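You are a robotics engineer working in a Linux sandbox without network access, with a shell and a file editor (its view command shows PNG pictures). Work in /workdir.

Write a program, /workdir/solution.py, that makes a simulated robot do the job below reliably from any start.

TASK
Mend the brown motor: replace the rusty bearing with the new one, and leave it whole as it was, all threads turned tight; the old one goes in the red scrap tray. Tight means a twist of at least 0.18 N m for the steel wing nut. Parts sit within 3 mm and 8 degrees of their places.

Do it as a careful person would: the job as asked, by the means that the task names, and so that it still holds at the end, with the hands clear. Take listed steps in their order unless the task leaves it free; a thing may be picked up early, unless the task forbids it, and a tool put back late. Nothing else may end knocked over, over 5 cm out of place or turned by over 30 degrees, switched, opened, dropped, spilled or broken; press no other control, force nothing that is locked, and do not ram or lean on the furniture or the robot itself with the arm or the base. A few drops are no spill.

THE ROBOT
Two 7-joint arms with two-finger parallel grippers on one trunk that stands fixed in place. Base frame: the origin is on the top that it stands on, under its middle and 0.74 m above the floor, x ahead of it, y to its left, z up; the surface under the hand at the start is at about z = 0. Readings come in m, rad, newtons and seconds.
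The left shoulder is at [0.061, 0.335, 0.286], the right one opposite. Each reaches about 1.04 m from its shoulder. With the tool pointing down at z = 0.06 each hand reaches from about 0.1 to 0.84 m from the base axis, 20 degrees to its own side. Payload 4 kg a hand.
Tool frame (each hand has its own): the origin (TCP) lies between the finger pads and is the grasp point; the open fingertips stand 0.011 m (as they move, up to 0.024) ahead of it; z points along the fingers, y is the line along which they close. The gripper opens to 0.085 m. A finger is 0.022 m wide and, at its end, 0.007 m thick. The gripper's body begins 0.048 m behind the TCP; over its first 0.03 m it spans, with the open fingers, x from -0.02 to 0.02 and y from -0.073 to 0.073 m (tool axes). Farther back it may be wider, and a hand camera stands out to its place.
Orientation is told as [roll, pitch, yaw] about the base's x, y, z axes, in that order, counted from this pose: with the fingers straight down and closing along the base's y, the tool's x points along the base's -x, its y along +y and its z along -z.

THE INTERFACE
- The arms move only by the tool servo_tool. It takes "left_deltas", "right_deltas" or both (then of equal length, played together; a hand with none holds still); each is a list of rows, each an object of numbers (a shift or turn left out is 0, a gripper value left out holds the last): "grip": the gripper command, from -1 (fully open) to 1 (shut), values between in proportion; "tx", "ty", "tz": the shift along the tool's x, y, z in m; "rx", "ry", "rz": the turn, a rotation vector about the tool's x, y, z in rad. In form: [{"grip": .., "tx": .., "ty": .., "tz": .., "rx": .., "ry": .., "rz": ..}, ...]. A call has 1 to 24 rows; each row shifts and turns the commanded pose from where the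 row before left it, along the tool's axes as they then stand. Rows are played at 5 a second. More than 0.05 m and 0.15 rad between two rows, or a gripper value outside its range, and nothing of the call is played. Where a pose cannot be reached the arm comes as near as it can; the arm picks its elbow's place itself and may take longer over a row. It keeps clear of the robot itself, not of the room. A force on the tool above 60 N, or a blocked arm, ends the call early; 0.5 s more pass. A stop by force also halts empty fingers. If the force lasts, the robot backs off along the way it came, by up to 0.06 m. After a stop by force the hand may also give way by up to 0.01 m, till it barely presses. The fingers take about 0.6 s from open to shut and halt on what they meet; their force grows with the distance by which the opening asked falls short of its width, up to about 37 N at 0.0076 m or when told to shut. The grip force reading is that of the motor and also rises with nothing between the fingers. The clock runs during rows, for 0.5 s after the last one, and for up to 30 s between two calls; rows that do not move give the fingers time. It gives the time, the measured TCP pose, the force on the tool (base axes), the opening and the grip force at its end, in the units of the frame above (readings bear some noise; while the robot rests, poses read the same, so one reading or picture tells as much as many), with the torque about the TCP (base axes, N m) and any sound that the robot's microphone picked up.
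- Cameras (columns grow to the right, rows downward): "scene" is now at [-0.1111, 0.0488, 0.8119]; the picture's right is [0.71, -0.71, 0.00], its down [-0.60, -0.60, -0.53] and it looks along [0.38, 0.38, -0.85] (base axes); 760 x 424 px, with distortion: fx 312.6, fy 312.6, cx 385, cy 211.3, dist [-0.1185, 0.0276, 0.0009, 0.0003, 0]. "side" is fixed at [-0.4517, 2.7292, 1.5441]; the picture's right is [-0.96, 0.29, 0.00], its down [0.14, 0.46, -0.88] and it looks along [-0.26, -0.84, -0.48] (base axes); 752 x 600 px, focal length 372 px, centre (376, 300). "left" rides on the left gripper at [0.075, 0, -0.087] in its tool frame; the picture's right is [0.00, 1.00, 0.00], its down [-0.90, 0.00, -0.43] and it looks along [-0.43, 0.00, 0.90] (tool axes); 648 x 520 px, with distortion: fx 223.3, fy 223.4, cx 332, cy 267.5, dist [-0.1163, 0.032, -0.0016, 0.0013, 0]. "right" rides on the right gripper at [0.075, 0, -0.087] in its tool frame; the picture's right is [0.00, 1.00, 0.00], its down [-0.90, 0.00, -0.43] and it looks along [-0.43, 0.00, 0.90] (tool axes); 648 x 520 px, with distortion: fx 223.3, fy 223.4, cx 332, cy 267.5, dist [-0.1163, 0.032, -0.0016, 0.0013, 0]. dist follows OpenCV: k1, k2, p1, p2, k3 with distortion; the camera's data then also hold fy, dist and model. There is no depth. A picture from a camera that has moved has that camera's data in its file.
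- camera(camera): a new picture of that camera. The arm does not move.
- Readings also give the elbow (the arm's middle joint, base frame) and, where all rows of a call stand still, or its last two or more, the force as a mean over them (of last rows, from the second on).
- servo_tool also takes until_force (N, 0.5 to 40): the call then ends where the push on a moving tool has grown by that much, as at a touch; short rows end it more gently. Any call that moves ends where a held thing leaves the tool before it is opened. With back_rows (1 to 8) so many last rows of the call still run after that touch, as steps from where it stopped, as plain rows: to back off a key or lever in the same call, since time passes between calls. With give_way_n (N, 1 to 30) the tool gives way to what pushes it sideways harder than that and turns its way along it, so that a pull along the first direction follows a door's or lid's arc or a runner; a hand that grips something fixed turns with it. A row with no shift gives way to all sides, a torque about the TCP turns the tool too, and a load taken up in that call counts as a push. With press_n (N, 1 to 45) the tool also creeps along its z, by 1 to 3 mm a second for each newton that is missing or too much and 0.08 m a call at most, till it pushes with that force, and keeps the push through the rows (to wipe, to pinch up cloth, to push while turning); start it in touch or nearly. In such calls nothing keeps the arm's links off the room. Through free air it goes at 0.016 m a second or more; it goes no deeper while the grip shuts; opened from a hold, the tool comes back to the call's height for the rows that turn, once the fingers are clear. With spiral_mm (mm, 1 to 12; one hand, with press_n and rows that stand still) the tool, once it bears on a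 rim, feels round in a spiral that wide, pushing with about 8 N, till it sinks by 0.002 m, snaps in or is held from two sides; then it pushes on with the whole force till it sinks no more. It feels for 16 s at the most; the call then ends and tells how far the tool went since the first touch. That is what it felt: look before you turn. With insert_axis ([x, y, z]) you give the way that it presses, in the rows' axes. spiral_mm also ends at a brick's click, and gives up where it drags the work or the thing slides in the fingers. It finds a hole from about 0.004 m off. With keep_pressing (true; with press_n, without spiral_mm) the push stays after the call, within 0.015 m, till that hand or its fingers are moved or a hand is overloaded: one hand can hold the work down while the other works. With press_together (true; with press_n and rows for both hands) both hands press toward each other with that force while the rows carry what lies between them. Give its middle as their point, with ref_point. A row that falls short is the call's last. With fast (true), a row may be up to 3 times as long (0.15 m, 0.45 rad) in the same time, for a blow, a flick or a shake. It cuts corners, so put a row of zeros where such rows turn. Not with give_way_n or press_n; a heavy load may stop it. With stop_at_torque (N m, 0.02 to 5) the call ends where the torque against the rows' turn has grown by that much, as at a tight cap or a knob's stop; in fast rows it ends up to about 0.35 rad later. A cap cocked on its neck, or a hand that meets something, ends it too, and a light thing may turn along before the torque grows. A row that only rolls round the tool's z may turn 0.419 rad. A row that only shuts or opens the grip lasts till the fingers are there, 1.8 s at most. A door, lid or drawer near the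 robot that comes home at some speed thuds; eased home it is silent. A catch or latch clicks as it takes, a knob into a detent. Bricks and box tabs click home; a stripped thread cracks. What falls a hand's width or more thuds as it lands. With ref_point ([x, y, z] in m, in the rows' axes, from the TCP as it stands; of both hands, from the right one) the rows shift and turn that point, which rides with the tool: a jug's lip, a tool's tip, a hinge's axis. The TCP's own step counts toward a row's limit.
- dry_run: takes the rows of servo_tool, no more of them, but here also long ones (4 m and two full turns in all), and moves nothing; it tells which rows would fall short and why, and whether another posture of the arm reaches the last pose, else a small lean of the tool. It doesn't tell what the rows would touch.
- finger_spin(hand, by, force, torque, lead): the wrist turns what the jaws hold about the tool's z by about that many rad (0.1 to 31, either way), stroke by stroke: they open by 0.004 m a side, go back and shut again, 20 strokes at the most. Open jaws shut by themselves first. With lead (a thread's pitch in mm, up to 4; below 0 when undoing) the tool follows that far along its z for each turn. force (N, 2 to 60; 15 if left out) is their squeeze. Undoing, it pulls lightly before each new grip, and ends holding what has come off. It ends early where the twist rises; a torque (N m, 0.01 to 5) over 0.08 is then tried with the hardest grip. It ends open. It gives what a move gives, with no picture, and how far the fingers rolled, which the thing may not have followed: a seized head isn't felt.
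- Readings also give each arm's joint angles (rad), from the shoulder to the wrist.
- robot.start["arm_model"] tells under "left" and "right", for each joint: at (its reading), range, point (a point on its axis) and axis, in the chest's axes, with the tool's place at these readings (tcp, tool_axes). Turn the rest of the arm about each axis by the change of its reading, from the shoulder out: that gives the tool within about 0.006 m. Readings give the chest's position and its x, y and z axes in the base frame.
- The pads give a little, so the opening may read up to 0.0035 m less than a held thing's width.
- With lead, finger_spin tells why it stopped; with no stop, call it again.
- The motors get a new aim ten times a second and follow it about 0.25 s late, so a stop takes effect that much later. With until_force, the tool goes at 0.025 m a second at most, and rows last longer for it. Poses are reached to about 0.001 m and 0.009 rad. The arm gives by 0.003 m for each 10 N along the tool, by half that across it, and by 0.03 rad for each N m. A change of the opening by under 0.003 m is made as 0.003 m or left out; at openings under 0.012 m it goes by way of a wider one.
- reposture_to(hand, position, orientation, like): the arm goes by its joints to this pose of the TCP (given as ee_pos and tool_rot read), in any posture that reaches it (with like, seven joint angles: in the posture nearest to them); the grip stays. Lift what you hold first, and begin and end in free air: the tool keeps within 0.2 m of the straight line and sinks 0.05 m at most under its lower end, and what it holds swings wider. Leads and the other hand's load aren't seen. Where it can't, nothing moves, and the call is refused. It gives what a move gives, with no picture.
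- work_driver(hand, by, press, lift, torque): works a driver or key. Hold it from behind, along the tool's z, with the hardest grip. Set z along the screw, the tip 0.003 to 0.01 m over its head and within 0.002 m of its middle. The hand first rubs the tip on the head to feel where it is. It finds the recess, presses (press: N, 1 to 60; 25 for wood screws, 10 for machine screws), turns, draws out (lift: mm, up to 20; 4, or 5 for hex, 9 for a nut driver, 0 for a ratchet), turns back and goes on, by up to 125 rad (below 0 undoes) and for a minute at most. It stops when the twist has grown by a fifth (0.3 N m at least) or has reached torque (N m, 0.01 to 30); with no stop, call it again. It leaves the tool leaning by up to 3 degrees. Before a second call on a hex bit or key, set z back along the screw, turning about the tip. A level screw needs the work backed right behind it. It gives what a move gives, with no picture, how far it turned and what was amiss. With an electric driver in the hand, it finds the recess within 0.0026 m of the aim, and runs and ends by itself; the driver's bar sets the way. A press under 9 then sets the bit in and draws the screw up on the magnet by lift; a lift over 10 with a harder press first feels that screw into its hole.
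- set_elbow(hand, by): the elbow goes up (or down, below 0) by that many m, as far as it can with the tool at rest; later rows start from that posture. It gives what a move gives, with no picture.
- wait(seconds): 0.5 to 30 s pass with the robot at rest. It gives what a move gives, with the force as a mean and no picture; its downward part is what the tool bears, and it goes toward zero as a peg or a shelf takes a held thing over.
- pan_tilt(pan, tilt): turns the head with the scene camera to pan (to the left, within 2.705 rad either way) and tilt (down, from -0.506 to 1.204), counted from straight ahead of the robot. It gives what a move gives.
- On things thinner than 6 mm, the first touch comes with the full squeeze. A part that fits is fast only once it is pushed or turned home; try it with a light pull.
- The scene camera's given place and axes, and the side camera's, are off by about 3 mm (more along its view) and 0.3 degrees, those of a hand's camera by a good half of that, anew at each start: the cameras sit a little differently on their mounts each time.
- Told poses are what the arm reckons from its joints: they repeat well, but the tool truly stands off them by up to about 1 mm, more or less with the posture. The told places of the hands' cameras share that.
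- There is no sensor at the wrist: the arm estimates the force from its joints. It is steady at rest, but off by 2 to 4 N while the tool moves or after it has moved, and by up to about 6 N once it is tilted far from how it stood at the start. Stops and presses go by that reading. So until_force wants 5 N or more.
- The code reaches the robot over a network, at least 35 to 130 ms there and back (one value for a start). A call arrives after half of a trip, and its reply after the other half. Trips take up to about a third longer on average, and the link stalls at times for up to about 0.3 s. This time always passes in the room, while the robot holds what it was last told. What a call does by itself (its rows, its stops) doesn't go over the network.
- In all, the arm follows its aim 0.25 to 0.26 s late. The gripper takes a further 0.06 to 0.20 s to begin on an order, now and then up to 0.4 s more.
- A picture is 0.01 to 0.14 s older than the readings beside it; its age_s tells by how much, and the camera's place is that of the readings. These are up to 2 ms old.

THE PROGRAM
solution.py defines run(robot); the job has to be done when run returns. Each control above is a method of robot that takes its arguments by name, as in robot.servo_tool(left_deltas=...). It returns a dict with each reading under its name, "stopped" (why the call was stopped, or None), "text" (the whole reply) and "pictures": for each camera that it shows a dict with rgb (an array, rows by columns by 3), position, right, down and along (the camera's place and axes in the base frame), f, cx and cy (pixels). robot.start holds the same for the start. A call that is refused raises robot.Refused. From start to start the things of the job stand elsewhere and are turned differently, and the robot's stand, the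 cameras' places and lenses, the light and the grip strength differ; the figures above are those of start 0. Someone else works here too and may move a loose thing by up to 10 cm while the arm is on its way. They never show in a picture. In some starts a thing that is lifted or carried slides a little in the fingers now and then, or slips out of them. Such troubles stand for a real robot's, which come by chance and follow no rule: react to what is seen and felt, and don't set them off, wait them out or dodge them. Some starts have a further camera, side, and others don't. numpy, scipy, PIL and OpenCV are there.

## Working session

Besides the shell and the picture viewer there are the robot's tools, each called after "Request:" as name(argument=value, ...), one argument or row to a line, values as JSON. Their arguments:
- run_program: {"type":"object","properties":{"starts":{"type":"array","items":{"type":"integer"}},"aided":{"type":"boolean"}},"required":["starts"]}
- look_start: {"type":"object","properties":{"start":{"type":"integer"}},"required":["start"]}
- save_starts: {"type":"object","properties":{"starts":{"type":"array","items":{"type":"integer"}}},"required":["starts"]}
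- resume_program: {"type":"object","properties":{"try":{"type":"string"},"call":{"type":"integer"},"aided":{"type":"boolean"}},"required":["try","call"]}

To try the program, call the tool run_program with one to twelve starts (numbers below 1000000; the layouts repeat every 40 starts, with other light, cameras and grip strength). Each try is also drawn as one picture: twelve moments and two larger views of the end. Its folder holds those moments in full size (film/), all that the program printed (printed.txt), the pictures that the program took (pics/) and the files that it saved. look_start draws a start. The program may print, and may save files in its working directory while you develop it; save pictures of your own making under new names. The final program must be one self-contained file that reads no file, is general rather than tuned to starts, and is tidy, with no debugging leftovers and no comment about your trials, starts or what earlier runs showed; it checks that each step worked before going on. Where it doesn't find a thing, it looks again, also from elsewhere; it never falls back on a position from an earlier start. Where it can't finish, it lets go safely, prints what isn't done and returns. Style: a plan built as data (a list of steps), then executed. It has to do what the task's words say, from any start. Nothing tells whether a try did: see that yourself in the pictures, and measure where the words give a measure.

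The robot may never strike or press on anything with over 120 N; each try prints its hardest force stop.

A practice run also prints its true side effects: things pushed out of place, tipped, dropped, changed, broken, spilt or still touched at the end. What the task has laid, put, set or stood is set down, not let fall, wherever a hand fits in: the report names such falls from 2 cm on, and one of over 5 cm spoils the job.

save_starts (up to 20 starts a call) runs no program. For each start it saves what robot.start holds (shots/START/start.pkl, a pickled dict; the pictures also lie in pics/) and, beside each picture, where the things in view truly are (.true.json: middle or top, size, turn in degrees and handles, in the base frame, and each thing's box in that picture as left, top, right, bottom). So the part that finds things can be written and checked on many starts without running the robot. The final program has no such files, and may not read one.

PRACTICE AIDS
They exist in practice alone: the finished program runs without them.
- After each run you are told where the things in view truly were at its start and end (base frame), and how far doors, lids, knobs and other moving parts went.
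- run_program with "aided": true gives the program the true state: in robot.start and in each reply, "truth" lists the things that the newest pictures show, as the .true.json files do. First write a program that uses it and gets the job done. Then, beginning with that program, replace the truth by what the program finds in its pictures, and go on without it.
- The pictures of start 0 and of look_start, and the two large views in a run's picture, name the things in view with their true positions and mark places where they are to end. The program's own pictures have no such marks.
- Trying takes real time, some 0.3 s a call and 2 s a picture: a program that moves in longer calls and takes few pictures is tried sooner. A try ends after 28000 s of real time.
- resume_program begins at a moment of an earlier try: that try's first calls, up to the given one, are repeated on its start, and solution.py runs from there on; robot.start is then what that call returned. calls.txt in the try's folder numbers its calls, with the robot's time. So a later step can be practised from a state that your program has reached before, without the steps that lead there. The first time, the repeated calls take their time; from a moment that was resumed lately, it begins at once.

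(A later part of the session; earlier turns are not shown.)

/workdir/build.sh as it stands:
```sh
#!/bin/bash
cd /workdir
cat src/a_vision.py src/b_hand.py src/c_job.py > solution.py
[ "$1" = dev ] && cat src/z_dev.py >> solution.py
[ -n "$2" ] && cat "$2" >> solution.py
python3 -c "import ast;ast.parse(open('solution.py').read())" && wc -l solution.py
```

```bash
cd /workdir && sed -n 330,829p src/c_job.py
```

```text
    def close_on(self, part, pose, yaw):
        """Come down round a part and take hold of it; the hand leans as the cover does."""
        hand, kind = self.hand, part.kind
        back = pose.axis if kind is COVER else UP
        place = pose.foot + kind.face / 2 * (pose.axis - back) + kind.hang * back
        floor = BOARD_TOP if self.board.inset(place) > -0.017 else 0.0
        place[2] = max(place[2], OVER_FLANGE if kind is NUT and self.on_motor(pose.foot) else floor + Hand.FINGER_TIP)
        axes = hand.axes_for(place, yaw, -np.arcsin(polar(1, yaw) @ back))
        hand.grip(kind.gap)
        hand.settle(place + 0.025 * back, self.travel(place + 0.025 * back, yaw, axes))
        if hand.feel_toward(place, 0.005, force=8):
            if hand.place[2] > place[2] + 0.003:
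                raise Setback(f"the fingers met something beside the {part.name}")
            hand.rise_to(hand.place[2] + 0.003)
        else:
            hand.settle(place, axes)
        hand.grip(kind.squeeze)
        if abs(hand.opening - kind.width) > 0.004:
            hand.grip(kind.gap)
            raise Setback(f"the fingers missed the {part.name}")
        self.note_load(part, pose, kind.width - 0.005)

    def note_load(self, part, pose, least_opening):
        to_tool = self.hand.axes.T
        self.load, self.least_opening = part, least_opening
        part.tilt, part.turn = 0.0, part.turn - self.hand.yaw
        self.load_pose = Pose(to_tool @ (pose.foot - self.hand.place) * [1, 0, 1], to_tool @ pose.axis, 0)

    def comes_free(self, pull):
        """Try what the fingers hold with a short pull."""
        hand, height = self.hand, self.hand.place[2]
        hand.go([{"tz": -pull}, {}])
        free = hand.place[2] - height > 0.0025
        if not free:
            hand.go([{"tz": pull}])
        return free

    def take(self, part):
        pose = self.make_ready(part)
        self.close_on(part, pose, self.grip_yaw(part, pose))
        if not self.comes_free(0.006):
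            self.open_up()
            raise Setback(f"the {part.name} is held fast")

    def lay_down(self, spot, yaw):
        """Lower the load onto a spot till it bears, and let go."""
        hand, kind = self.hand, self.load.kind
        place = spot + self.hang * UP
        droop = kind.radius * np.sin(tilt_of(hand.axes_for(place, yaw) @ self.load_pose.axis))
        self.travel(place + (droop + 0.018) * UP, yaw, hand.axes_for(place, yaw))
        touched = hand.feel_down(place[2] - 0.012, 0.003)
        self.check_load()
        if not touched or hand.place[2] > place[2] + droop + 0.014:
            raise Setback(f"the {self.load.name} does not come to rest on its spot")
        part = self.load
        self.open_up()
        part.foot = np.array(spot)

    def park(self):
        """Lay the load on the board, where one spot is kept for the cover."""
        if self.load.kind is COVER:
            return self.lay_down(self.cover_spot, self.home)
        kept = [(self.cover_spot, COVER.radius)] if self.on_motor(self.parts["cover"].foot) else []
        self.lay_down(self.free_spot(self.load, kept), self.home)

    # ---- parts that lie awkwardly

    def make_ready(self, part):
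        """Find a part, and see to it that it stands upright with room for the fingers."""
        for _ in range(7):
            pose = self.locate(part)
            if self.by_flange(part, pose.foot):
                self.draw_out(part, pose)
            elif tilt_of(pose.axis) > FALLEN:
                self.stand_up(part, pose)
            elif part.kind is NUT and self.hemmed_in(part, pose):
                self.pinch(part, pose, self.roomiest_yaw(part, pose, NUT.shape.width + 0.012))
                self.park()
            else:
                return pose
        raise Setback(f"the {part.name} cannot be got upright and in the open")

    def hemmed_in(self, nut, pose):
        return self.finger_room(nut, pose.foot, self.grip_yaw(nut, pose), 0.012) == 0

    def pinch(self, part, pose, yaw, lean=0.0, aside=0.0):
        """Take a part by its waist with the corners of the fingertips, coming down aside of it if need be."""
        hand, kind = self.hand, part.kind
        floor = shape_middle(kind, pose)[2]
        waist = pose.foot + kind.shape.waist * pose.axis
        side = np.copysign(Hand.FINGER_WIDTH / 2, lean)
        corner = at_height(waist - polar(side * (1 - abs(lean) / 0.7), yaw), max(floor - 0.0005, waist[2] - 0.012))
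        axes = hand.axes_for(waist, yaw, lean)
        place = corner - axes @ [side, 0, hand.tip_at(kind.shape.width)]
        gap = kind.shape.width + 0.014
        hand.grip(gap)
        start = place + aside - 0.06 * axes[:, 2]
        hand.settle(start, self.travel(start, yaw, axes))
        if not hand.feel_toward(place + aside, 0.005, force=8) and not hand.feel_toward(place, 0.0015, force=7):
            hand.settle(place, axes)
        hand.grip(kind.squeeze)
        if hand.opening < kind.squeeze + 0.002:
            hand.grip(gap)
            hand.play(hand.rows_through([(start, axes)], 0.015))
            raise Setback(f"the fingers missed the {part.name}")
        self.note_load(part, Pose(at_height(waist, floor), UP, 0), kind.squeeze + 0.002)

    def draw_out(self, part, pose):
        """Reach in under the flange, draw a part out and lay it in the open."""
        hand, outward = self.hand, way(self.motor, pose.foot)
        yaw = nearest_alike(angle_of(outward), self.home, 2 * np.pi)
        if abs(yaw - self.home) > 2.2:
            yaw = nearest_alike(yaw, self.home, np.pi)
        way_out = (MOTOR_RADIUS + 0.015 - apart(pose.foot, self.motor)) * outward
        self.pinch(part, pose, yaw, -0.5 * polar(1, yaw) @ outward, way_out)
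        lifted = hand.aim + 0.003 * UP
        clear = lifted + way_out + part.kind.radius * outward
        hand.go(hand.rows_through([(lifted, hand.aim_axes), (clear, hand.aim_axes)], 0.005))
        self.park()

    def tipping_room(self, room, spots, yaw):
        """What is to spare, of room and of reach, for the hand to lean both ways over spots."""
        board, hand = self.board, self.hand
        line = np.stack([spots + polar(out, yaw) for out in np.linspace(-0.12, 0.15, 10)])
        spare = [board.read(room, line).min(0) - 0.045, board.inset(line).min(0) + 0.03, board.inset(spots) - 0.07]
        spare += [hand.spare_reach(spots + 0.03 * UP + hand.back_for(yaw, lean)) for lean in (TIP_IN, TIP_OUT)]
        return np.minimum(np.min(spare, 0), 0.02)

    def tipping_place(self, part, foot, own_yaws):
        """A spot and a yaw for tipping a part: its own, if those will do."""
        hand, spots = self.hand, self.board.points[::5, ::5].reshape(-1, 3)
        room = self.board.room(self.discs(part), but=(foot, part.kind.radius + 0.015))
        choices = [(self.tipping_room(room, foot, yaw) + 0.025, foot, yaw)
                   for yaw in own_yaws if abs(yaw - self.home) < 1.8]
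        for yaw in self.home + np.arange(-1.6, 1.61, 0.2):
            merit = self.tipping_room(room, spots, yaw) - 0.02 * apart(spots, foot)
            choices.append((merit.max(), spots[merit.argmax()], yaw))
        for merit, spot, yaw in sorted(choices, key=lambda choice: -choice[0]):
            low = at_height(spot, BOARD_TOP + 0.02)
            if merit > -0.03 and hand.reaches([(low, hand.axes_for(low, yaw, lean)) for lean in (0, TIP_IN, TIP_OUT)]):
                return spot, yaw
        raise Setback(f"there is no room to stand the {part.name} up")

    def stand_up(self, part, pose):
        """Tip a fallen part toward upright, or first carry it to where there is room for that."""
        hand, period = self.hand, np.pi if part.kind.shape.reversible else 2 * np.pi
        own_yaw = nearest_alike(pose.heading + np.pi, self.home, period)
        spot, yaw = self.tipping_place(part, pose.foot, own_yaw + period * np.array([-1, 0, 1]))
        if spot is not pose.foot:
            flip = np.pi * (abs(own_yaw - self.home) > WRIST_SWING)
            self.pinch(part, pose, self.wrist_allows(own_yaw + flip))
            return self.lay_down(spot, self.wrist_allows(yaw + flip))
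        share = min(tilt_of(pose.axis) / (TIP_IN - TIP_OUT), 1)
        self.pinch(part, pose, yaw, share * TIP_IN)
        hand.rise_to(BOARD_TOP + 0.06, 0.012)
        hand.settle(hand.aim, hand.axes_for(hand.aim, yaw, share * TIP_OUT))
        if not hand.feel_down(BOARD_TOP + 0.01, 0.003):
            raise Setback(f"the {part.name} does not come down on the board")
        self.open_up()

    # ---- the steps

    def survey(self):
        """Find the motor, calibrate the camera on it, and map the board."""
        hand = self.hand
        start = hand.place
        for shift in [np.zeros(3)] + list(polar(0.15, self.home + np.pi + np.array([0, 1.3, -1.3]))):
            self.travel(at_height(start + shift, max(start[2], 0.3)), self.home)
            view = hand.view()
            self.motor, gains = find_motor(view, view.place, 0.35)
            if self.motor is not None:
                break
        else:
            raise Setback("the motor is not to be found")
        hand.gains = hand.gains * gains
        views = [self.look_down(self.motor, 0.3)]
        self.home = hand.yaw + hand.wrist
        for turn in (-2.35, -0.8, 0.8, 2.35):
            self.travel(at_height(self.motor, LOOK_HEIGHT), self.home + turn)
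            views.append(hand.view())
        views.append(self.look_down(self.motor))
        mount, self.motor, miss = fit_mount(views, at_height(self.motor, COVER.seat), hand.mount)
        if miss > 0.6:
            raise Setback("the views of the motor do not agree")
        hand.mount = mount
        self.board = Board(self.motor, views)
        self.measure_studs(views[-1], STUD_OR_NUT_BANDS, NUT.seat + NUT.face)
        for part in self.parts.values():
            if part.kind is not NEW_BEARING:
                part.foot = at_height(self.motor, part.kind.seat)
        for index, name in enumerate(NUT_NAMES):
            self.parts[name].foot = at_height(self.stud(index), NUT.seat)
        self.map_board()

    def map_board(self):
        for point in self.survey_points():
            self.look_down(point, SURVEY_HEIGHT)
        self.cover_spot = self.free_spot(self.parts["cover"])

    def clear_cover_spot(self):
        for part in self.parts.values():
            if part.foot is not None and apart(part.foot, self.cover_spot) < COVER.radius + part.kind.radius:
                self.take_off(part.name)
        self.map_board()

    def take_off(self, name):
        part = self.parts[name]
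        self.take(part)
        self.park()
        if self.on_motor(self.locate(part).foot):
            raise Setback(f"the {name} is still on the motor")

    def scrap(self, name):
        part = self.parts[name]
        self.locate_tray()
        self.take(part)
        outward = way(self.hand.shoulder, self.tray)
        yaw = nearest_alike(angle_of(outward), self.home, np.pi)
        self.travel(at_height(self.tray, 0.16) + 0.03 * polar(1, yaw), yaw)
        tray = find_tray(self.hand.view(), self.tray, 0.2)
        if tray is None:
            self.locate_tray()
        self.tray = self.tray if tray is None else tray
        self.lay_down(self.tray + 0.008 * outward, yaw)
        view = self.locate_tray()
        seen = best_match([view], part.kind.bands, part.kind.face, self.tray, 0.04, 0.001)
        if seen.score < CLEAR_BANDS:
            raise Setback(f"the {name} is not to be seen in the tray")
        part.foot = seen.foot

    def take_level(self, part):
        """Take a part; if it leans in the fingers, lay it flat and take it again."""
        for _ in range(3):
            self.take(part)
            self.hand.rise_to(self.hand.place[2] + 0.02, 0.012)
            if self.inspect_load()[1]:
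                return
            self.park()
        raise Setback(f"the {part.name} does not sit level in the fingers")

    def hold_over_shaft(self, yaw):
        """Bring the load's bore over the shaft and the cover's holes over the studs."""
        hand, kind = self.hand, self.load.kind
        high = at_height(self.motor, SHAFT_TOP + 0.012 + self.hang)
        self.travel(high, yaw)
        view, level = self.inspect_load()
        if not level:
            raise Setback(f"the {self.load.name} has shifted in the fingers")
        if kind is COVER:
            foot, axis = hand.place + hand.axes @ self.load_pose.foot, hand.axes @ self.load_pose.axis
            holes, clearness = threefold_angle(view, HOLE_BANDS, foot + 0.0015 * axis, axis)
            if clearness < 0.05:
                raise Setback("the cover's holes are not to be seen")
            yaw = hand.yaw + nearest_alike(self.stud_angle - holes, 0, THIRD)
        else:
            self.measure_motor(view)
        axes = hand.axes_for(high, yaw)
        for height in (SHAFT_TOP + 0.012, kind.entry + 0.006):
            hand.settle(at_height(self.motor, height) - axes @ self.load_pose.foot, axes)

    def slide_home(self):
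        """Lower the load along the shaft onto its seat, feeling for the way where it catches."""
        hand, kind = self.hand, self.load.kind
        yaw, nudges = hand.yaw, [0.012, -0.012, 0.024, -0.024, 0.038, -0.038]
        stages = [(kind.entry - 0.006, 0.002), (max(kind.seat, STUD_TOP) + 0.005, 0.005), (kind.seat - 0.008, 0.002)]
        for _ in range(9):
            for height, step in stages:
                if hand.place[2] > height + self.hang + 0.001 and hand.feel_down(height + self.hang, step):
                    break
            self.check_load()
            foot = self.load.foot[2]
            if foot < kind.seat + 0.003:
                return
            if kind is COVER and abs(foot - STUD_TOP) < 0.004:
                if not nudges:
                    break
                hand.rise_to(STUD_TOP + 0.004 + self.hang)
                place = at_height(self.motor, STUD_TOP + 0.004)
                axes = hand.axes_for(hand.place, yaw + nudges.pop(0))
                hand.settle(place - axes @ self.load_pose.foot, axes)
            else:
                hand.feel_round()
                self.check_load()
                if self.load.foot[2] > foot - 0.002:
                    break
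        raise Setback(f"the {self.load.name} does not go down onto its seat")

    def put_on(self, name):
        part = self.parts[name]
        if self.seated_as_seen(part):
            return
        if part.kind is COVER and part.foot[2] > BOARD_TOP + 0.005:
            self.take_off(name)
        view = self.look_down(self.motor)
        self.measure_motor(view)
        if part.kind is COVER:
            self.measure_studs(view, STUD_BANDS, STUD_TOP - 0.003)
        self.take_level(part)
        self.hold_over_shaft(self.wrist_allows(-part.turn))
        self.slide_home()
        self.open_up()
        if not self.seated_as_seen(part):
            raise Setback(f"the {name} is not on its seat")

    def seated_as_seen(self, part):
        self.locate(part)
        return self.seated(part)

    def look_at_stud(self, nut):
        """A view from straight above a nut's stud, and the nut's pose if it sits on it."""
        view = self.look_down(self.motor)
        self.measure_motor(view)
        self.measure_studs(view, STUD_OR_NUT_BANDS, NUT.seat + NUT.face)
        height = np.clip(nut.foot[2], NUT.seat, NUT.seat + THREAD_LENGTH)
        stud = at_height(self.stud(NUT_NAMES.index(nut.name)), height)
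        view = self.look_down(stud)
        pose = fit_shape(view, NUT, stud, 0.006, tilts=[0])
        return view, pose if pose.score > CLEAR_SHAPE and apart(pose.foot, stud) < 0.004 else None

    def grip_nut_on_stud(self, nut):
        """Take hold of a nut on its stud; tell whether it is there."""
        _, pose = self.look_at_stud(nut)
        if pose:
            nut.foot = at_height(pose.foot, NUT.seat)       # should this grip miss, the next goes deeper
            self.close_on(nut, pose, self.grip_yaw(nut, pose))
            nut.foot, self.load = pose.foot, None
        return bool(pose)

    def stroke(self, nut, turn, step=Hand.ROW_ROLL, **options):
        """Turn the held nut, counter-clockwise for a turn over zero; tell whether that was stopped."""
        hand, place, yaw = self.hand, self.hand.place, self.hand.yaw
        stopped = hand.play(hand.roll_rows(turn, step), **options)
        self.drift = at_height(hand.place - place, 0)
        nut.foot[2] += THREAD_PITCH * (hand.yaw - yaw) / (2 * np.pi)
        if abs(hand.opening - NUT.width) > 0.004:
            raise Setback(f"the fingers lost the {nut.name}")
        return stopped

    def regrip(self, nut, turn):
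        """Go back over the wings and take hold anew, nearer to where the stud drew the hand."""
        hand, lift = self.hand, 0.0205
        height = max(min(nut.foot[2], NUT.seat + THREAD_LENGTH) + NUT.hang, OVER_FLANGE)
        along, across, _ = (hand.axes.T @ self.drift / 2).tolist()
        hand.go([hand.grip_row(NUT.gap), {"tx": along, "ty": across, "tz": -lift}] + hand.roll_rows(turn)
                + [{"tz": float(lift + hand.aim[2] - height)}, {}, hand.grip_row(0)])

    def unscrew(self, name):
        hand, nut = self.hand, self.parts[name]
        if not self.grip_nut_on_stud(nut):
            return self.take_off_stray(nut)
        turn = self.home + np.pi / 2 - hand.yaw
        for _ in range(24):
            if self.stroke(nut, turn):
                raise Setback(hand.reading["stopped"])
            height = hand.place[2]
            if nut.foot[2] > NUT.seat + 0.8 * THREAD_LENGTH and self.comes_free(0.004):
                self.note_load(nut, Pose(hand.place - (height - NUT.seat - THREAD_LENGTH) * UP, UP, 0), NUT.width / 2)
                return self.park()
            turn = np.pi
            self.regrip(nut, -turn)
        raise Setback(f"the {name} does not come off")

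    def take_off_stray(self, nut):
        foot = self.locate(nut).foot
        if self.on_motor(foot):
            if apart(foot, self.stud(NUT_NAMES.index(nut.name))) < 0.004:
                raise Setback(f"the {nut.name} is still on its stud")
            self.take(nut)
            self.park()

    def set_on_stud(self, name):
        hand, nut = self.hand, self.parts[name]
        view, pose = self.look_at_stud(nut)
        if pose:
            nut.foot = at_height(pose.foot, NUT.seat + THREAD_LENGTH)
            return
        stud = best_match([view], STUD_BANDS, 0, at_height(self.stud(NUT_NAMES.index(name)), STUD_TOP), 0.004, 0.0001)
        if stud.score < 0.06:
            raise Setback(f"the stud of the {name} is not to be seen")
        self.take(nut)
        axes = self.travel(stud.foot + (0.01 + self.hang) * UP, hand.yaw)
        for along, across in NUT_TRIES:
            hand.settle(stud.foot + 0.003 * UP + axes @ ([along, across, 0] - self.load_pose.foot), axes)
            hand.feel_down(NUT.seat + THREAD_LENGTH - 0.004 + self.hang, 0.0015, force=5)
            self.check_load()
            if abs(nut.foot[2] - NUT.seat - THREAD_LENGTH) < 0.003:
                self.open_up()
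                nut.foot = at_height(stud.foot, NUT.seat + THREAD_LENGTH)
                return
            hand.rise_to(STUD_TOP + 0.003 + self.hang)
        raise Setback(f"the {name} does not go onto its stud")

    def tighten(self, name):
        hand, nut = self.hand, self.parts[name]
        if not self.grip_nut_on_stud(nut):
            self.set_on_stud(name)
            raise Setback(f"the {name} was not on its stud")
        turn = self.home - np.pi / 2 - hand.yaw
        for _ in range(20):
            step = Hand.ROW_ROLL if nut.foot[2] > NUT.seat + 0.001 else 0.14
            if self.stroke(nut, turn, step, stop_at_torque=0.33) or hand.twist > TIGHT_TWIST:
                if self.pull_tight(nut):
                    break
            turn = nearest_alike(0, self.home + np.pi / 2 - hand.yaw, np.pi)
            self.regrip(nut, turn)
            turn = self.home - np.pi / 2 - hand.yaw
        else:
            raise Setback(f"the {name} does not get tight")
        hand.grip(NUT.gap)
        hand.rise_to(hand.place[2] + 0.03, 0.015)
        if nut.foot[2] > NUT.seat + 0.0012:
            raise Setback(f"the {name} jams before it is down")
        nut.foot[2] = NUT.seat

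    def pull_tight(self, nut):
        """Turn on in small steps till several readings agree that the nut is tight."""
        twists = [self.hand.twist]
        for _ in range(14):
            self.stroke(nut, -0.06)
            twists.append(self.hand.twist)
            if len(twists) >= 3 and np.mean(twists[-3:]) > TIGHT_TWIST:
                return True
            if len(twists) >= 5 and np.mean(twists) < 0.1:
                break
        return False

    def recover(self):
        """Get back to an empty hand, clear of the work."""
        hand = self.hand
        hand.wait(0.5)
        self.check_load()
        if self.load:
            self.park()
        elif hand.place[2] < LOOK_HEIGHT:
            hand.grip(min(hand.opening + 0.012, Hand.FULL_OPENING))
            hand.rise_to(LOOK_HEIGHT, 0.02)

    def withdraw(self):
        """Set down whatever is still held, and raise the hand clear."""
        hand = self.hand
        if self.load:
            hand.feel_down(self.hang - 0.005, 0.005)
            hand.play([hand.grip_row(max(self.load.kind.gap, hand.opening + 0.011))])
        hand.play(hand.rows_to_height(max(hand.aim[2], SURVEY_HEIGHT), 0.02))


# ------------------------------------------------------------------ the plan

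NUT_NAMES = ["first wing nut", "second wing nut", "third wing nut"]
NUT_TRIES = 0.001 * np.array(sorted(product(range(-2, 3), repeat=2), key=np.linalg.norm)[:13])
PARTS = {"canopy": CANOPY, "cover": COVER, "rusty bearing": RUSTY_BEARING, "new bearing": NEW_BEARING,
         **{name: NUT for name in NUT_NAMES}}

Step = namedtuple("Step", "text action arguments")
PLAN = [
    Step("find the motor", Job.survey, ()),
    Step("take the canopy off", Job.take_off, ("canopy",)),
    *[Step(f"take the {name} off", Job.unscrew, (name,)) for name in NUT_NAMES],
    Step("make room for the cover", Job.clear_cover_spot, ()),
    Step("take the cover off", Job.take_off, ("cover",)),
    Step("lay the rusty bearing in the red tray", Job.scrap, ("rusty bearing",)),
    Step("fit the new bearing", Job.put_on, ("new bearing",)),
    Step("put the cover back", Job.put_on, ("cover",)),
    *[step for name in NUT_NAMES for step in (
        Step(f"set the {name} on its stud", Job.set_on_stud, (name,)),
        Step(f"turn the {name} tight", Job.tighten, (name,)))],
    Step("put the canopy back", Job.put_on, ("canopy",)),
]
TRIES = 5


def carry_out(robot, job, step):
    """Try a step till it has worked; tell whether it has."""
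    for _ in range(TRIES):
        try:
            step.action(job, *step.arguments)
            return True
        except (Setback, robot.Refused) as setback:
            print(f"{step.text}: {setback}")
        for _ in range(TRIES):
            try:
                job.recover()
                break
            except (Setback, robot.Refused) as setback:
                print(f"freeing the hand: {setback}")
        else:
            return False
    return False


def run(robot):
    job = Job(robot)
    for index, step in enumerate(PLAN):
        if not carry_out(robot, job, step):
            print("Not done: " + "; ".join(left.text for left in PLAN[index:]) + ".")
            break
    else:
        print("The motor is mended.")
    job.withdraw()
```

```bash
cd /workdir && cat src/z_dev.py dev/chaos.py dev/exp_drop2.py brief.sh sec.sh ops.sh dev/lib.py dev/ed.py
```

```text
# ================= dev logging (not part of the final program)
import builtins, pickle, time, traceback, os
_log = open('log.txt', 'w')
_state = {'n': 0, 'pic': 0, 'truth': {}, 'job': None}
def _f(x):
    if isinstance(x, Pose): return f'P({_f(x.foot)} t{np.degrees(tilt_of(x.axis * np.sign(x.axis[2]))):.1f}@{np.degrees(np.arctan2(x.axis[1], x.axis[0])):.0f} s{x.score:.2f} h{np.degrees(x.heading):.0f})'
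    if isinstance(x, Part): return x.name
    if isinstance(x, Kind): return '.'
    if isinstance(x, View): return f'v{x.n}'
    if isinstance(x, np.ndarray) and x.shape == (3,): return '[' + ' '.join(f'{v*1e3:.1f}' for v in x) + ']'
    if isinstance(x, np.ndarray) and x.size > 6: return '.'
    if isinstance(x, (tuple, list)): return '(' + ' '.join(_f(v) for v in x) + ')' if len(x) < 7 and not (x and isinstance(x[0], (Band, Edge))) else '.'
    if isinstance(x, (float, np.floating)): return f'{x:.4f}'
    if callable(x): return '.'
    return str(x)
def log(*a): builtins.print(*a, file=_log, flush=True)
def print(*a):
    log('!!', *a); builtins.print(*[str(x)[:110] for x in a])
class _Proxy:
    def __init__(s, r): s.r = r; s.start = r.start; s.Refused = r.Refused; s.note(r.start)
    def note(s, rep):
        out = []
        tcp = np.array(rep['left_ee_pos'])
        for i, t in enumerate(rep.get('truth') or []):
            if 'centre' not in t or 'tilt' not in t or 'board' in t['name'] or 'coil' in t['name'] or 'shirt' in t['name']: continue
            c = np.array(t['centre']); key = t['name']
            L = _state['truth'].setdefault(key, [])
            if key == 'steel wing nut' and len(L) < 3 and all(np.linalg.norm(c - o[0]) > 0.03 for o in L) or not L:
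                L.append([c, t['tilt'], c - tcp, t['yaw']]); continue
            o = min(L, key=lambda o: min(np.linalg.norm(c - o[0]), np.linalg.norm(c - tcp - o[2]) + 0.001))
            moved = np.abs(c - o[0]).max() > 0.0011 or abs(t['tilt'] - o[1]) > 1.5
            relm = np.abs(c - tcp - o[2]).max() > 0.0016 or abs(t['tilt'] - o[1]) > 1.5
            if moved and relm or ('motor' in key and 'cover' not in key and abs(t['yaw'] - o[3]) > 0.5):
                out.append(f"{key.split()[0][:3]+key.split()[-1][:3]}{_f(c)}t{t['tilt']}y{t['yaw']:.0f} rel{_f(c - tcp)}")
            if moved or abs(t['yaw'] - o[3]) > 0.5: o[0], o[1], o[3] = c, t['tilt'], t['yaw']
            o[2] = c - tcp
        return ' T:' + ' '.join(out) if out else ''
    def __getattr__(s, name):
        def call(**kw):
            t0 = time.time()
            rep = _state['chaos'](s.r, name, kw) if 'chaos' in _state else getattr(s.r, name)(**kw)
            _state['n'] += 1
            if name == 'dry_run':
                log(f"  #{_state['n']} DRY {rep['text'][:150]!r}"); return rep
            if name == 'camera':
                _state['pic'] += 1
                h = _state['job'].hand
                rep = {**h.reading, **rep}
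                pic = dict(rep['pictures'][kw['camera']], tcp=rep['left_ee_pos'], rot=rep['left_tool_rot'], opening=rep['left_opening'], truth=rep.get('truth'), mount=h.mount, gains=h.gains)
                pic['png'] = cv2.imencode('.png', pic.pop('rgb'))[1]
                pickle.dump(pic, open(f"v{_state['pic']}.pkl", 'wb'))
                log(f"  #{_state['n']} PIC v{_state['pic']}" + s.note(rep))
                return rep
            if name == 'wait' and kw['seconds'] == 0.5:
                t = s.note(rep)
                if t: log(t)
                return rep
            rows = kw.get('left_deltas', [])
            opt = ' '.join(f'{k[:6]}={v}' for k, v in kw.items() if k != 'left_deltas')
            extra = [x[:90] for x in rep['text'].split('\n') if x and not x.startswith(('left_', 'right_', 'chest', 'head', 'time', 'pictures', 'left joints allow', 'stopped', 'truth'))]
            st = rep['stopped'] or ''
            st = 'TOUCH' if 'changed by as much' in st else st[:90]
            r = rep['left_tool_rot']
            log(f"  #{_state['n']} {rep['time']:.0f}s {len(rows)}r {opt} {_f(np.array(rep['left_ee_pos']))} r{r[0]*1e3:.0f},{r[1]*1e3:.0f},{r[2]:.3f} F{rep['left_ft_force'][0]:.0f},{rep['left_ft_force'][1]:.0f},{rep['left_ft_force'][2]:.0f} M{rep['left_moment'][2]:.2f} o{rep['left_opening']*1e3:.1f} {st} {extra or ''}" + s.note(rep))
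            return rep
        return call
def _wrap(owner, name, before=False):
    fn = owner[name] if isinstance(owner, dict) else getattr(owner, name)
    def w(*a, **k):
        args = ' '.join(_f(x) for x in a if not isinstance(x, (Job, Hand)))
        if before: log(f' >{name} {args}')
        r = fn(*a, **k)
        if not before: log(f' ={name} {args} -> {_f(r)}')
        return r
    if isinstance(owner, dict): owner[name] = w
    else: setattr(owner, name, w)
_vi = View.__init__
def _vinit(s, *a): _vi(s, *a); s.n = _state['pic']
View.__init__ = _vinit
for _n in ('fit_edges', 'best_match', 'fit_mount', 'threefold_angle', 'fit_shape', 'find_tray', 'match_leaning'): _wrap(globals(), _n)
for _n in ('free_spot', 'grip_yaw', 'comes_free', 'hemmed_in'): _wrap(Job, _n)
for _n in ('close_on', 'lay_down', 'locate', 'hold_over_shaft', 'slide_home', 'recover', 'pull_tight', 'pinch', 'stand_up', 'draw_out'): _wrap(Job, _n, True)
_wrap(Hand, 'settle', True)
_ji = Job.__init__
def _jinit(s, robot): _ji(s, robot); _state['job'] = s
Job.__init__ = _jinit
_co = carry_out
def carry_out(robot, job, step):
    log(f"STEP {step.text} at call {_state['n']} cpu {time.process_time():.0f}")
    st = {k: v for k, v in job.__dict__.items() if k not in ('hand', 'board', 'parts', 'load', 'load_pose')}
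    st.update(feet={n: p.foot for n, p in job.parts.items()}, mount=job.hand.mount, gains=job.hand.gains, easy=job.hand.easy_yaw, board=job.board and job.board.__dict__['angle'], call=_state['n'])
    pickle.dump(st, open(f'state{PLAN.index(step)}.pkl', 'wb'))
    return _co(robot, job, step)
_run = run
def run(robot):
    t0 = time.time()
    try: _run(_Proxy(robot))
    except Exception:
        log(traceback.format_exc()); builtins.print(traceback.format_exc()[-500:])
    log('real', time.time() - t0)


# ---- dev: let carried parts fall at random moments, to exercise the recovery
_rng = np.random.default_rng(int.from_bytes(os.urandom(4), 'little'))
_c = {'load': None, 'left': None, 'count': 0, 'done': set()}
_P = {'cover': 0.95, 'canopy': 0.4, 'rusty': 0.5, 'new': 0.5, 'nut': 0.15}
def _chaos(r, name, kw):
    job = _state['job']; load = job and job.load
    if load is not _c['load']:
        _c['load'], _c['left'] = load, None
        if load:
            key = (load.name, job.on_motor(load.foot))
            p = [v for k, v in _P.items() if k in load.name][0]
            if key not in _c['done'] and _c['count'] < 5 and _rng.random() < p:
                _c['left'] = int(_rng.integers(7, 20) if key[1] else _rng.integers(8, 30))
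            _c['done'].add(key)
    rows = kw.get('left_deltas')
    if name != 'servo_tool' or _c['left'] is None or len(kw) > 1 or any('grip' in x for x in rows):
        return getattr(r, name)(**kw)
    if _c['left'] >= len(rows):
        _c['left'] -= len(rows); return r.servo_tool(**kw)
    k = _c['left']; _c['left'] = None; _c['count'] += 1
    new = [dict(x) for x in rows[:k + 3]]
    new[k].update(job.hand.grip_row(job.hand.opening + 0.006))
    r.servo_tool(left_deltas=new); _state['n'] += 1
    rep = dict(r.servo_tool(left_deltas=[job.hand.grip_row(load.kind.squeeze)]))
    rep['stopped'] = 'CHAOS: the held thing left the tool'
    log('CHAOS', load.name, 'row', k, _f(np.array(rep['left_ee_pos'])))
    return rep
_state['chaos'] = _chaos


# ---- experiment: drop parts on purpose, then make them ready
_rng = np.random.default_rng(int.from_bytes(os.urandom(4), 'little'))
def _drop(job, name, height, lean):
    part, hand = job.parts[name], job.hand
    job.take(part)
    yaw = job.home + _rng.uniform(-1.2, 1.2)
    spot = job.board.point(0.17 + _rng.uniform(-0.01, 0.02), -0.02 + _rng.uniform(-0.03, 0.03))
    place = at_height(spot, BOARD_TOP + height + job.hang)
    job.travel(place, yaw)
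    if lean:
        a = np.pi * _rng.integers(2) + (0 if part.kind is NUT else np.pi / 2) + _rng.uniform(-0.4, 0.4)
        way_ = hand.aim_axes @ [np.cos(a), np.sin(a), 0]
        up = place + 0.02 * UP
        hand.go(hand.rows_through([(up, Rotation.from_rotvec(lean * way_).as_matrix() @ hand.aim_axes)]) + [{}])
    job.open_up()
    hand.wait(1.0)
    hand.go(hand.rows_through([(hand.aim + 0.03 * UP, hand.axes_for(hand.aim, yaw))]))
    log('DROPPED', name, height, lean)
def _ready(job, name):
    p = job.make_ready(job.parts[name]); log('READY', name, _f(p))
def _park(job, name):
    job.take(job.parts[name]); job.lay_down(job.board.point(-0.17, -0.1 if 'nut' in name else -0.03), job.home)
def _under(job, name):
    part, hand = job.parts[name], job.hand
    pose = job.make_ready(part)
    outward = polar(1, job.stud_angle + THIRD * (_rng.integers(3) + _rng.uniform(0.15, 0.85)))
    yaw = nearest_alike(angle_of(outward), job.home, np.pi)
    lean = -0.6 * polar(1, yaw) @ outward
    job.take(part); job.lay_down(at_height(job.motor, BOARD_TOP) + 0.14 * outward, job.home + _rng.uniform(-1.5, 1.5) * (part.kind is not NUT) if part.kind is not NUT else yaw + _rng.uniform(-0.5, 0.5))
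    pose = job.locate(part)
    job.pinch(part, pose, yaw, lean)
    hand.play(hand.rows_through([(hand.aim + 0.002 * UP, hand.aim_axes), (hand.aim + 0.002 * UP - _rng.uniform(0.04, 0.055) * outward, hand.aim_axes)], 0.0025), until_force=5)
    job.load = None
    hand.grip(part.kind.shape.width + 0.014)
    hand.go(hand.rows_through([(hand.aim + 0.03 * outward, hand.aim_axes), (hand.aim + 0.04 * outward + 0.07 * UP, hand.aim_axes)], 0.01))
    part.foot = at_height(job.motor, 0.07) + 0.12 * outward
    log('UNDER', name)
def _tip(job, name, times):
    part, hand = job.parts[name], job.hand
    pose = job.make_ready(part)
    spot, yaw = job.tipping_place(part, pose.foot, [])
    job.take(part); job.lay_down(spot, yaw)
    for _ in range(times):
        pose = job.locate(part)
        job.pinch(part, pose, yaw, TIP_IN)
        hand.rise_to(BOARD_TOP + 0.06, 0.012)
        hand.settle(hand.aim, hand.axes_for(hand.aim, yaw, TIP_OUT))
        hand.feel_down(BOARD_TOP + 0.01, 0.003)
        job.open_up()
    pose = job.locate(part)
    job.pinch(part, pose, nearest_alike(pose.heading, job.home, np.pi))
    job.lay_down(spot + polar(0.02, _rng.uniform(0, 6.3)), job.home + _rng.uniform(-2.5, 2.5))
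    log('DROPPED tipped', name, times)
def _jam(job, name):
    part, hand = job.parts[name], job.hand
    job.take(part)
    place = at_height(job.motor, SHAFT_TOP + 0.006 + job.hang) + polar(_rng.uniform(0.001, 0.003), _rng.uniform(0, 6.3))
    hand.settle(place, job.travel(place, job.home))
    job.open_up(); hand.wait(1.5)
    log('DROPPED on shaft', name)
N, B, C = NUT_NAMES[0], "new bearing", "canopy"
PLAN = [Step("find the motor", Job.survey, ()), Step("canopy off", Job.take_off, (C,)),
        Step("tip canopy", _tip, (C, int(_rng.integers(1, 3)))), Step("ready canopy", _ready, (C,)),
        Step("jam canopy", _jam, (C,)), Step("canopy off 2", Job.take_off, (C,)),
        Step("jam bearing", _jam, (B,)), Step("bearing off", Job.take_off, (B,)),
        Step("tip bearing", _tip, (B, 1)), Step("ready bearing", _ready, (B,)),
        Step("bearing under", _under, (B,)), Step("ready bearing u", _ready, (B,)),
        Step("nut off", Job.unscrew, (N,)), Step("nut under", _under, (N,)), Step("ready nut u", _ready, (N,))]
TRIES = 3
_co2 = carry_out
def carry_out(robot, job, step):
    _co2(robot, job, step); return True
#!/bin/bash
# brief.sh run : steps, recovery ops and truth changes
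grep -E '^STEP|^!!|^DROP|^READY|^UNDER|>pinch|>stand_up|>draw_out|hemmed.*True|CHAOS|T:' runs/$1/log.txt | sed -E 's/^  #([0-9]+) .* T:/   #\1 T:/; s/ rel\[[^]]*\]//g; s/\.0([] ])/\1/g; s/ at call//; s/ cpu.*//; s/first wing nut/nut/' | cut -c1-${2:-130}
#!/bin/bash
# sec.sh run pattern [maxlines] : log of one step
awk -v p="$2" '/^STEP/{on=($0~p)} on' runs/$1/log.txt | cut -c1-${4:-190} | head -${3:-200}
#!/bin/bash
# ops.sh run step [lines]: the recovery operations and truth changes of a step
./sec.sh $1 "$2" 3000 400 | grep -E '^STEP|^!!|^DROP|^READY|^UNDER|>pinch|>stand_up|>draw_out|>close_on|>lay_down|T:' | sed -E 's/^  #([0-9]+) .* (o[0-9.]+) .*T:/   #\1 \2 T:/; s/^  #([0-9]+) .* T:/   #\1 T:/; s/ rel\[[^]]*\]//g; s/\.0([] ])/\1/g; s/ at call//; s/ cpu.*//; s/first wing nut/nut/; s/new bearing/brg/' | cut -c1-110 | head -${3:-40}
import sys,pickle,json,glob,os,time
exec(open('/workdir/src/a_vision.py').read())
np.set_printoptions(precision=2,suppress=True,linewidth=200)
def save(ims,cols,f='/workdir/v/a.png'):
    ims=[np.clip(i,0,255).astype(np.uint8) for i in ims]
    ims=[np.dstack([i]*3) if i.ndim==2 else i for i in ims]
    h=max(i.shape[0] for i in ims);w=max(i.shape[1] for i in ims)
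    ims=[cv2.copyMakeBorder(i,0,h-i.shape[0]+2,0,w-i.shape[1]+2,0) for i in ims]
    while len(ims)%cols: ims.append(np.zeros_like(ims[0]))
    cv2.imwrite(f,np.vstack([np.hstack(ims[i:i+cols]) for i in range(0,len(ims),cols)])[:,:,::-1])
def startpic(n):
    s=pickle.load(open(f'/workdir/shots/{n}/start.pkl','rb'))
    d=json.load(open(f'/workdir/shots/{n}/pics/000_left.true.json'))
    return dict(s['pictures']['left'],truth=d if isinstance(d,list) else d.get('things',d))
def pk(f): return pickle.load(open('/workdir/runs/'+f+'.pkl','rb'))
def truth(p,name): return [t for t in p['truth'] if name in t['name'] and 'centre' in t]
def ortho(v,c,half,res,f='rgb'): return v.sample(f,plane_grid(np.array(c,float),UP,int(half/res),res))[::-1]
def vw(run,n):
    p=pickle.load(open(f'/workdir/runs/{run}/v{n}.pkl','rb')); p['rgb']=cv2.imdecode(p['png'],1)
    v=View(p,p['mount'],p['gains']); v.p=p; v.n=n; return v
def nviews(run): return len(glob.glob(f'/workdir/runs/{run}/v*.pkl'))
def crop(v,pt,half=0.03,size=240,f='rgb'):
    pt=np.array(pt,float); c=v.pixels(pt); h=half/v.pixel_size(pt); s=size/2/h
    M=np.array([[s,0,size/2-s*c[0]],[0,s,size/2-s*c[1]]],float)
    return cv2.warpAffine(v.features[f],M,(size,size),flags=cv2.INTER_CUBIC)
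class F:
    def __init__(s,n): s.p='/workdir/src/'+n+'.py'; s.s=open(s.p).read()
    def sub(s,a,b):
        assert s.s.count(a)==1,(s.s.count(a),a); s.s=s.s.replace(a,b); s.w()
    def between(s,a,b,new):
        assert s.s.count(a)==1,(s.s.count(a),a)
        i=s.s.index(a); j=s.s.index(b,i+1); s.s=s.s[:i]+new+s.s[j:]; s.w()
    def w(s): open(s.p,'w').write(s.s)
V,H,J,D=F('a_vision'),F('b_hand'),F('c_job'),F('z_dev')
```

```bash
cd /workdir && ./build.sh dev && ls runs | tail -15
```

```text
1581 solution.py
019_start13
019_start17
019_start18
019_start2
019_start21
019_start22
019_start24
019_start6
019_start9
020_start11
020_start25
020_start26
020_start27
020_start29
020_start31
```

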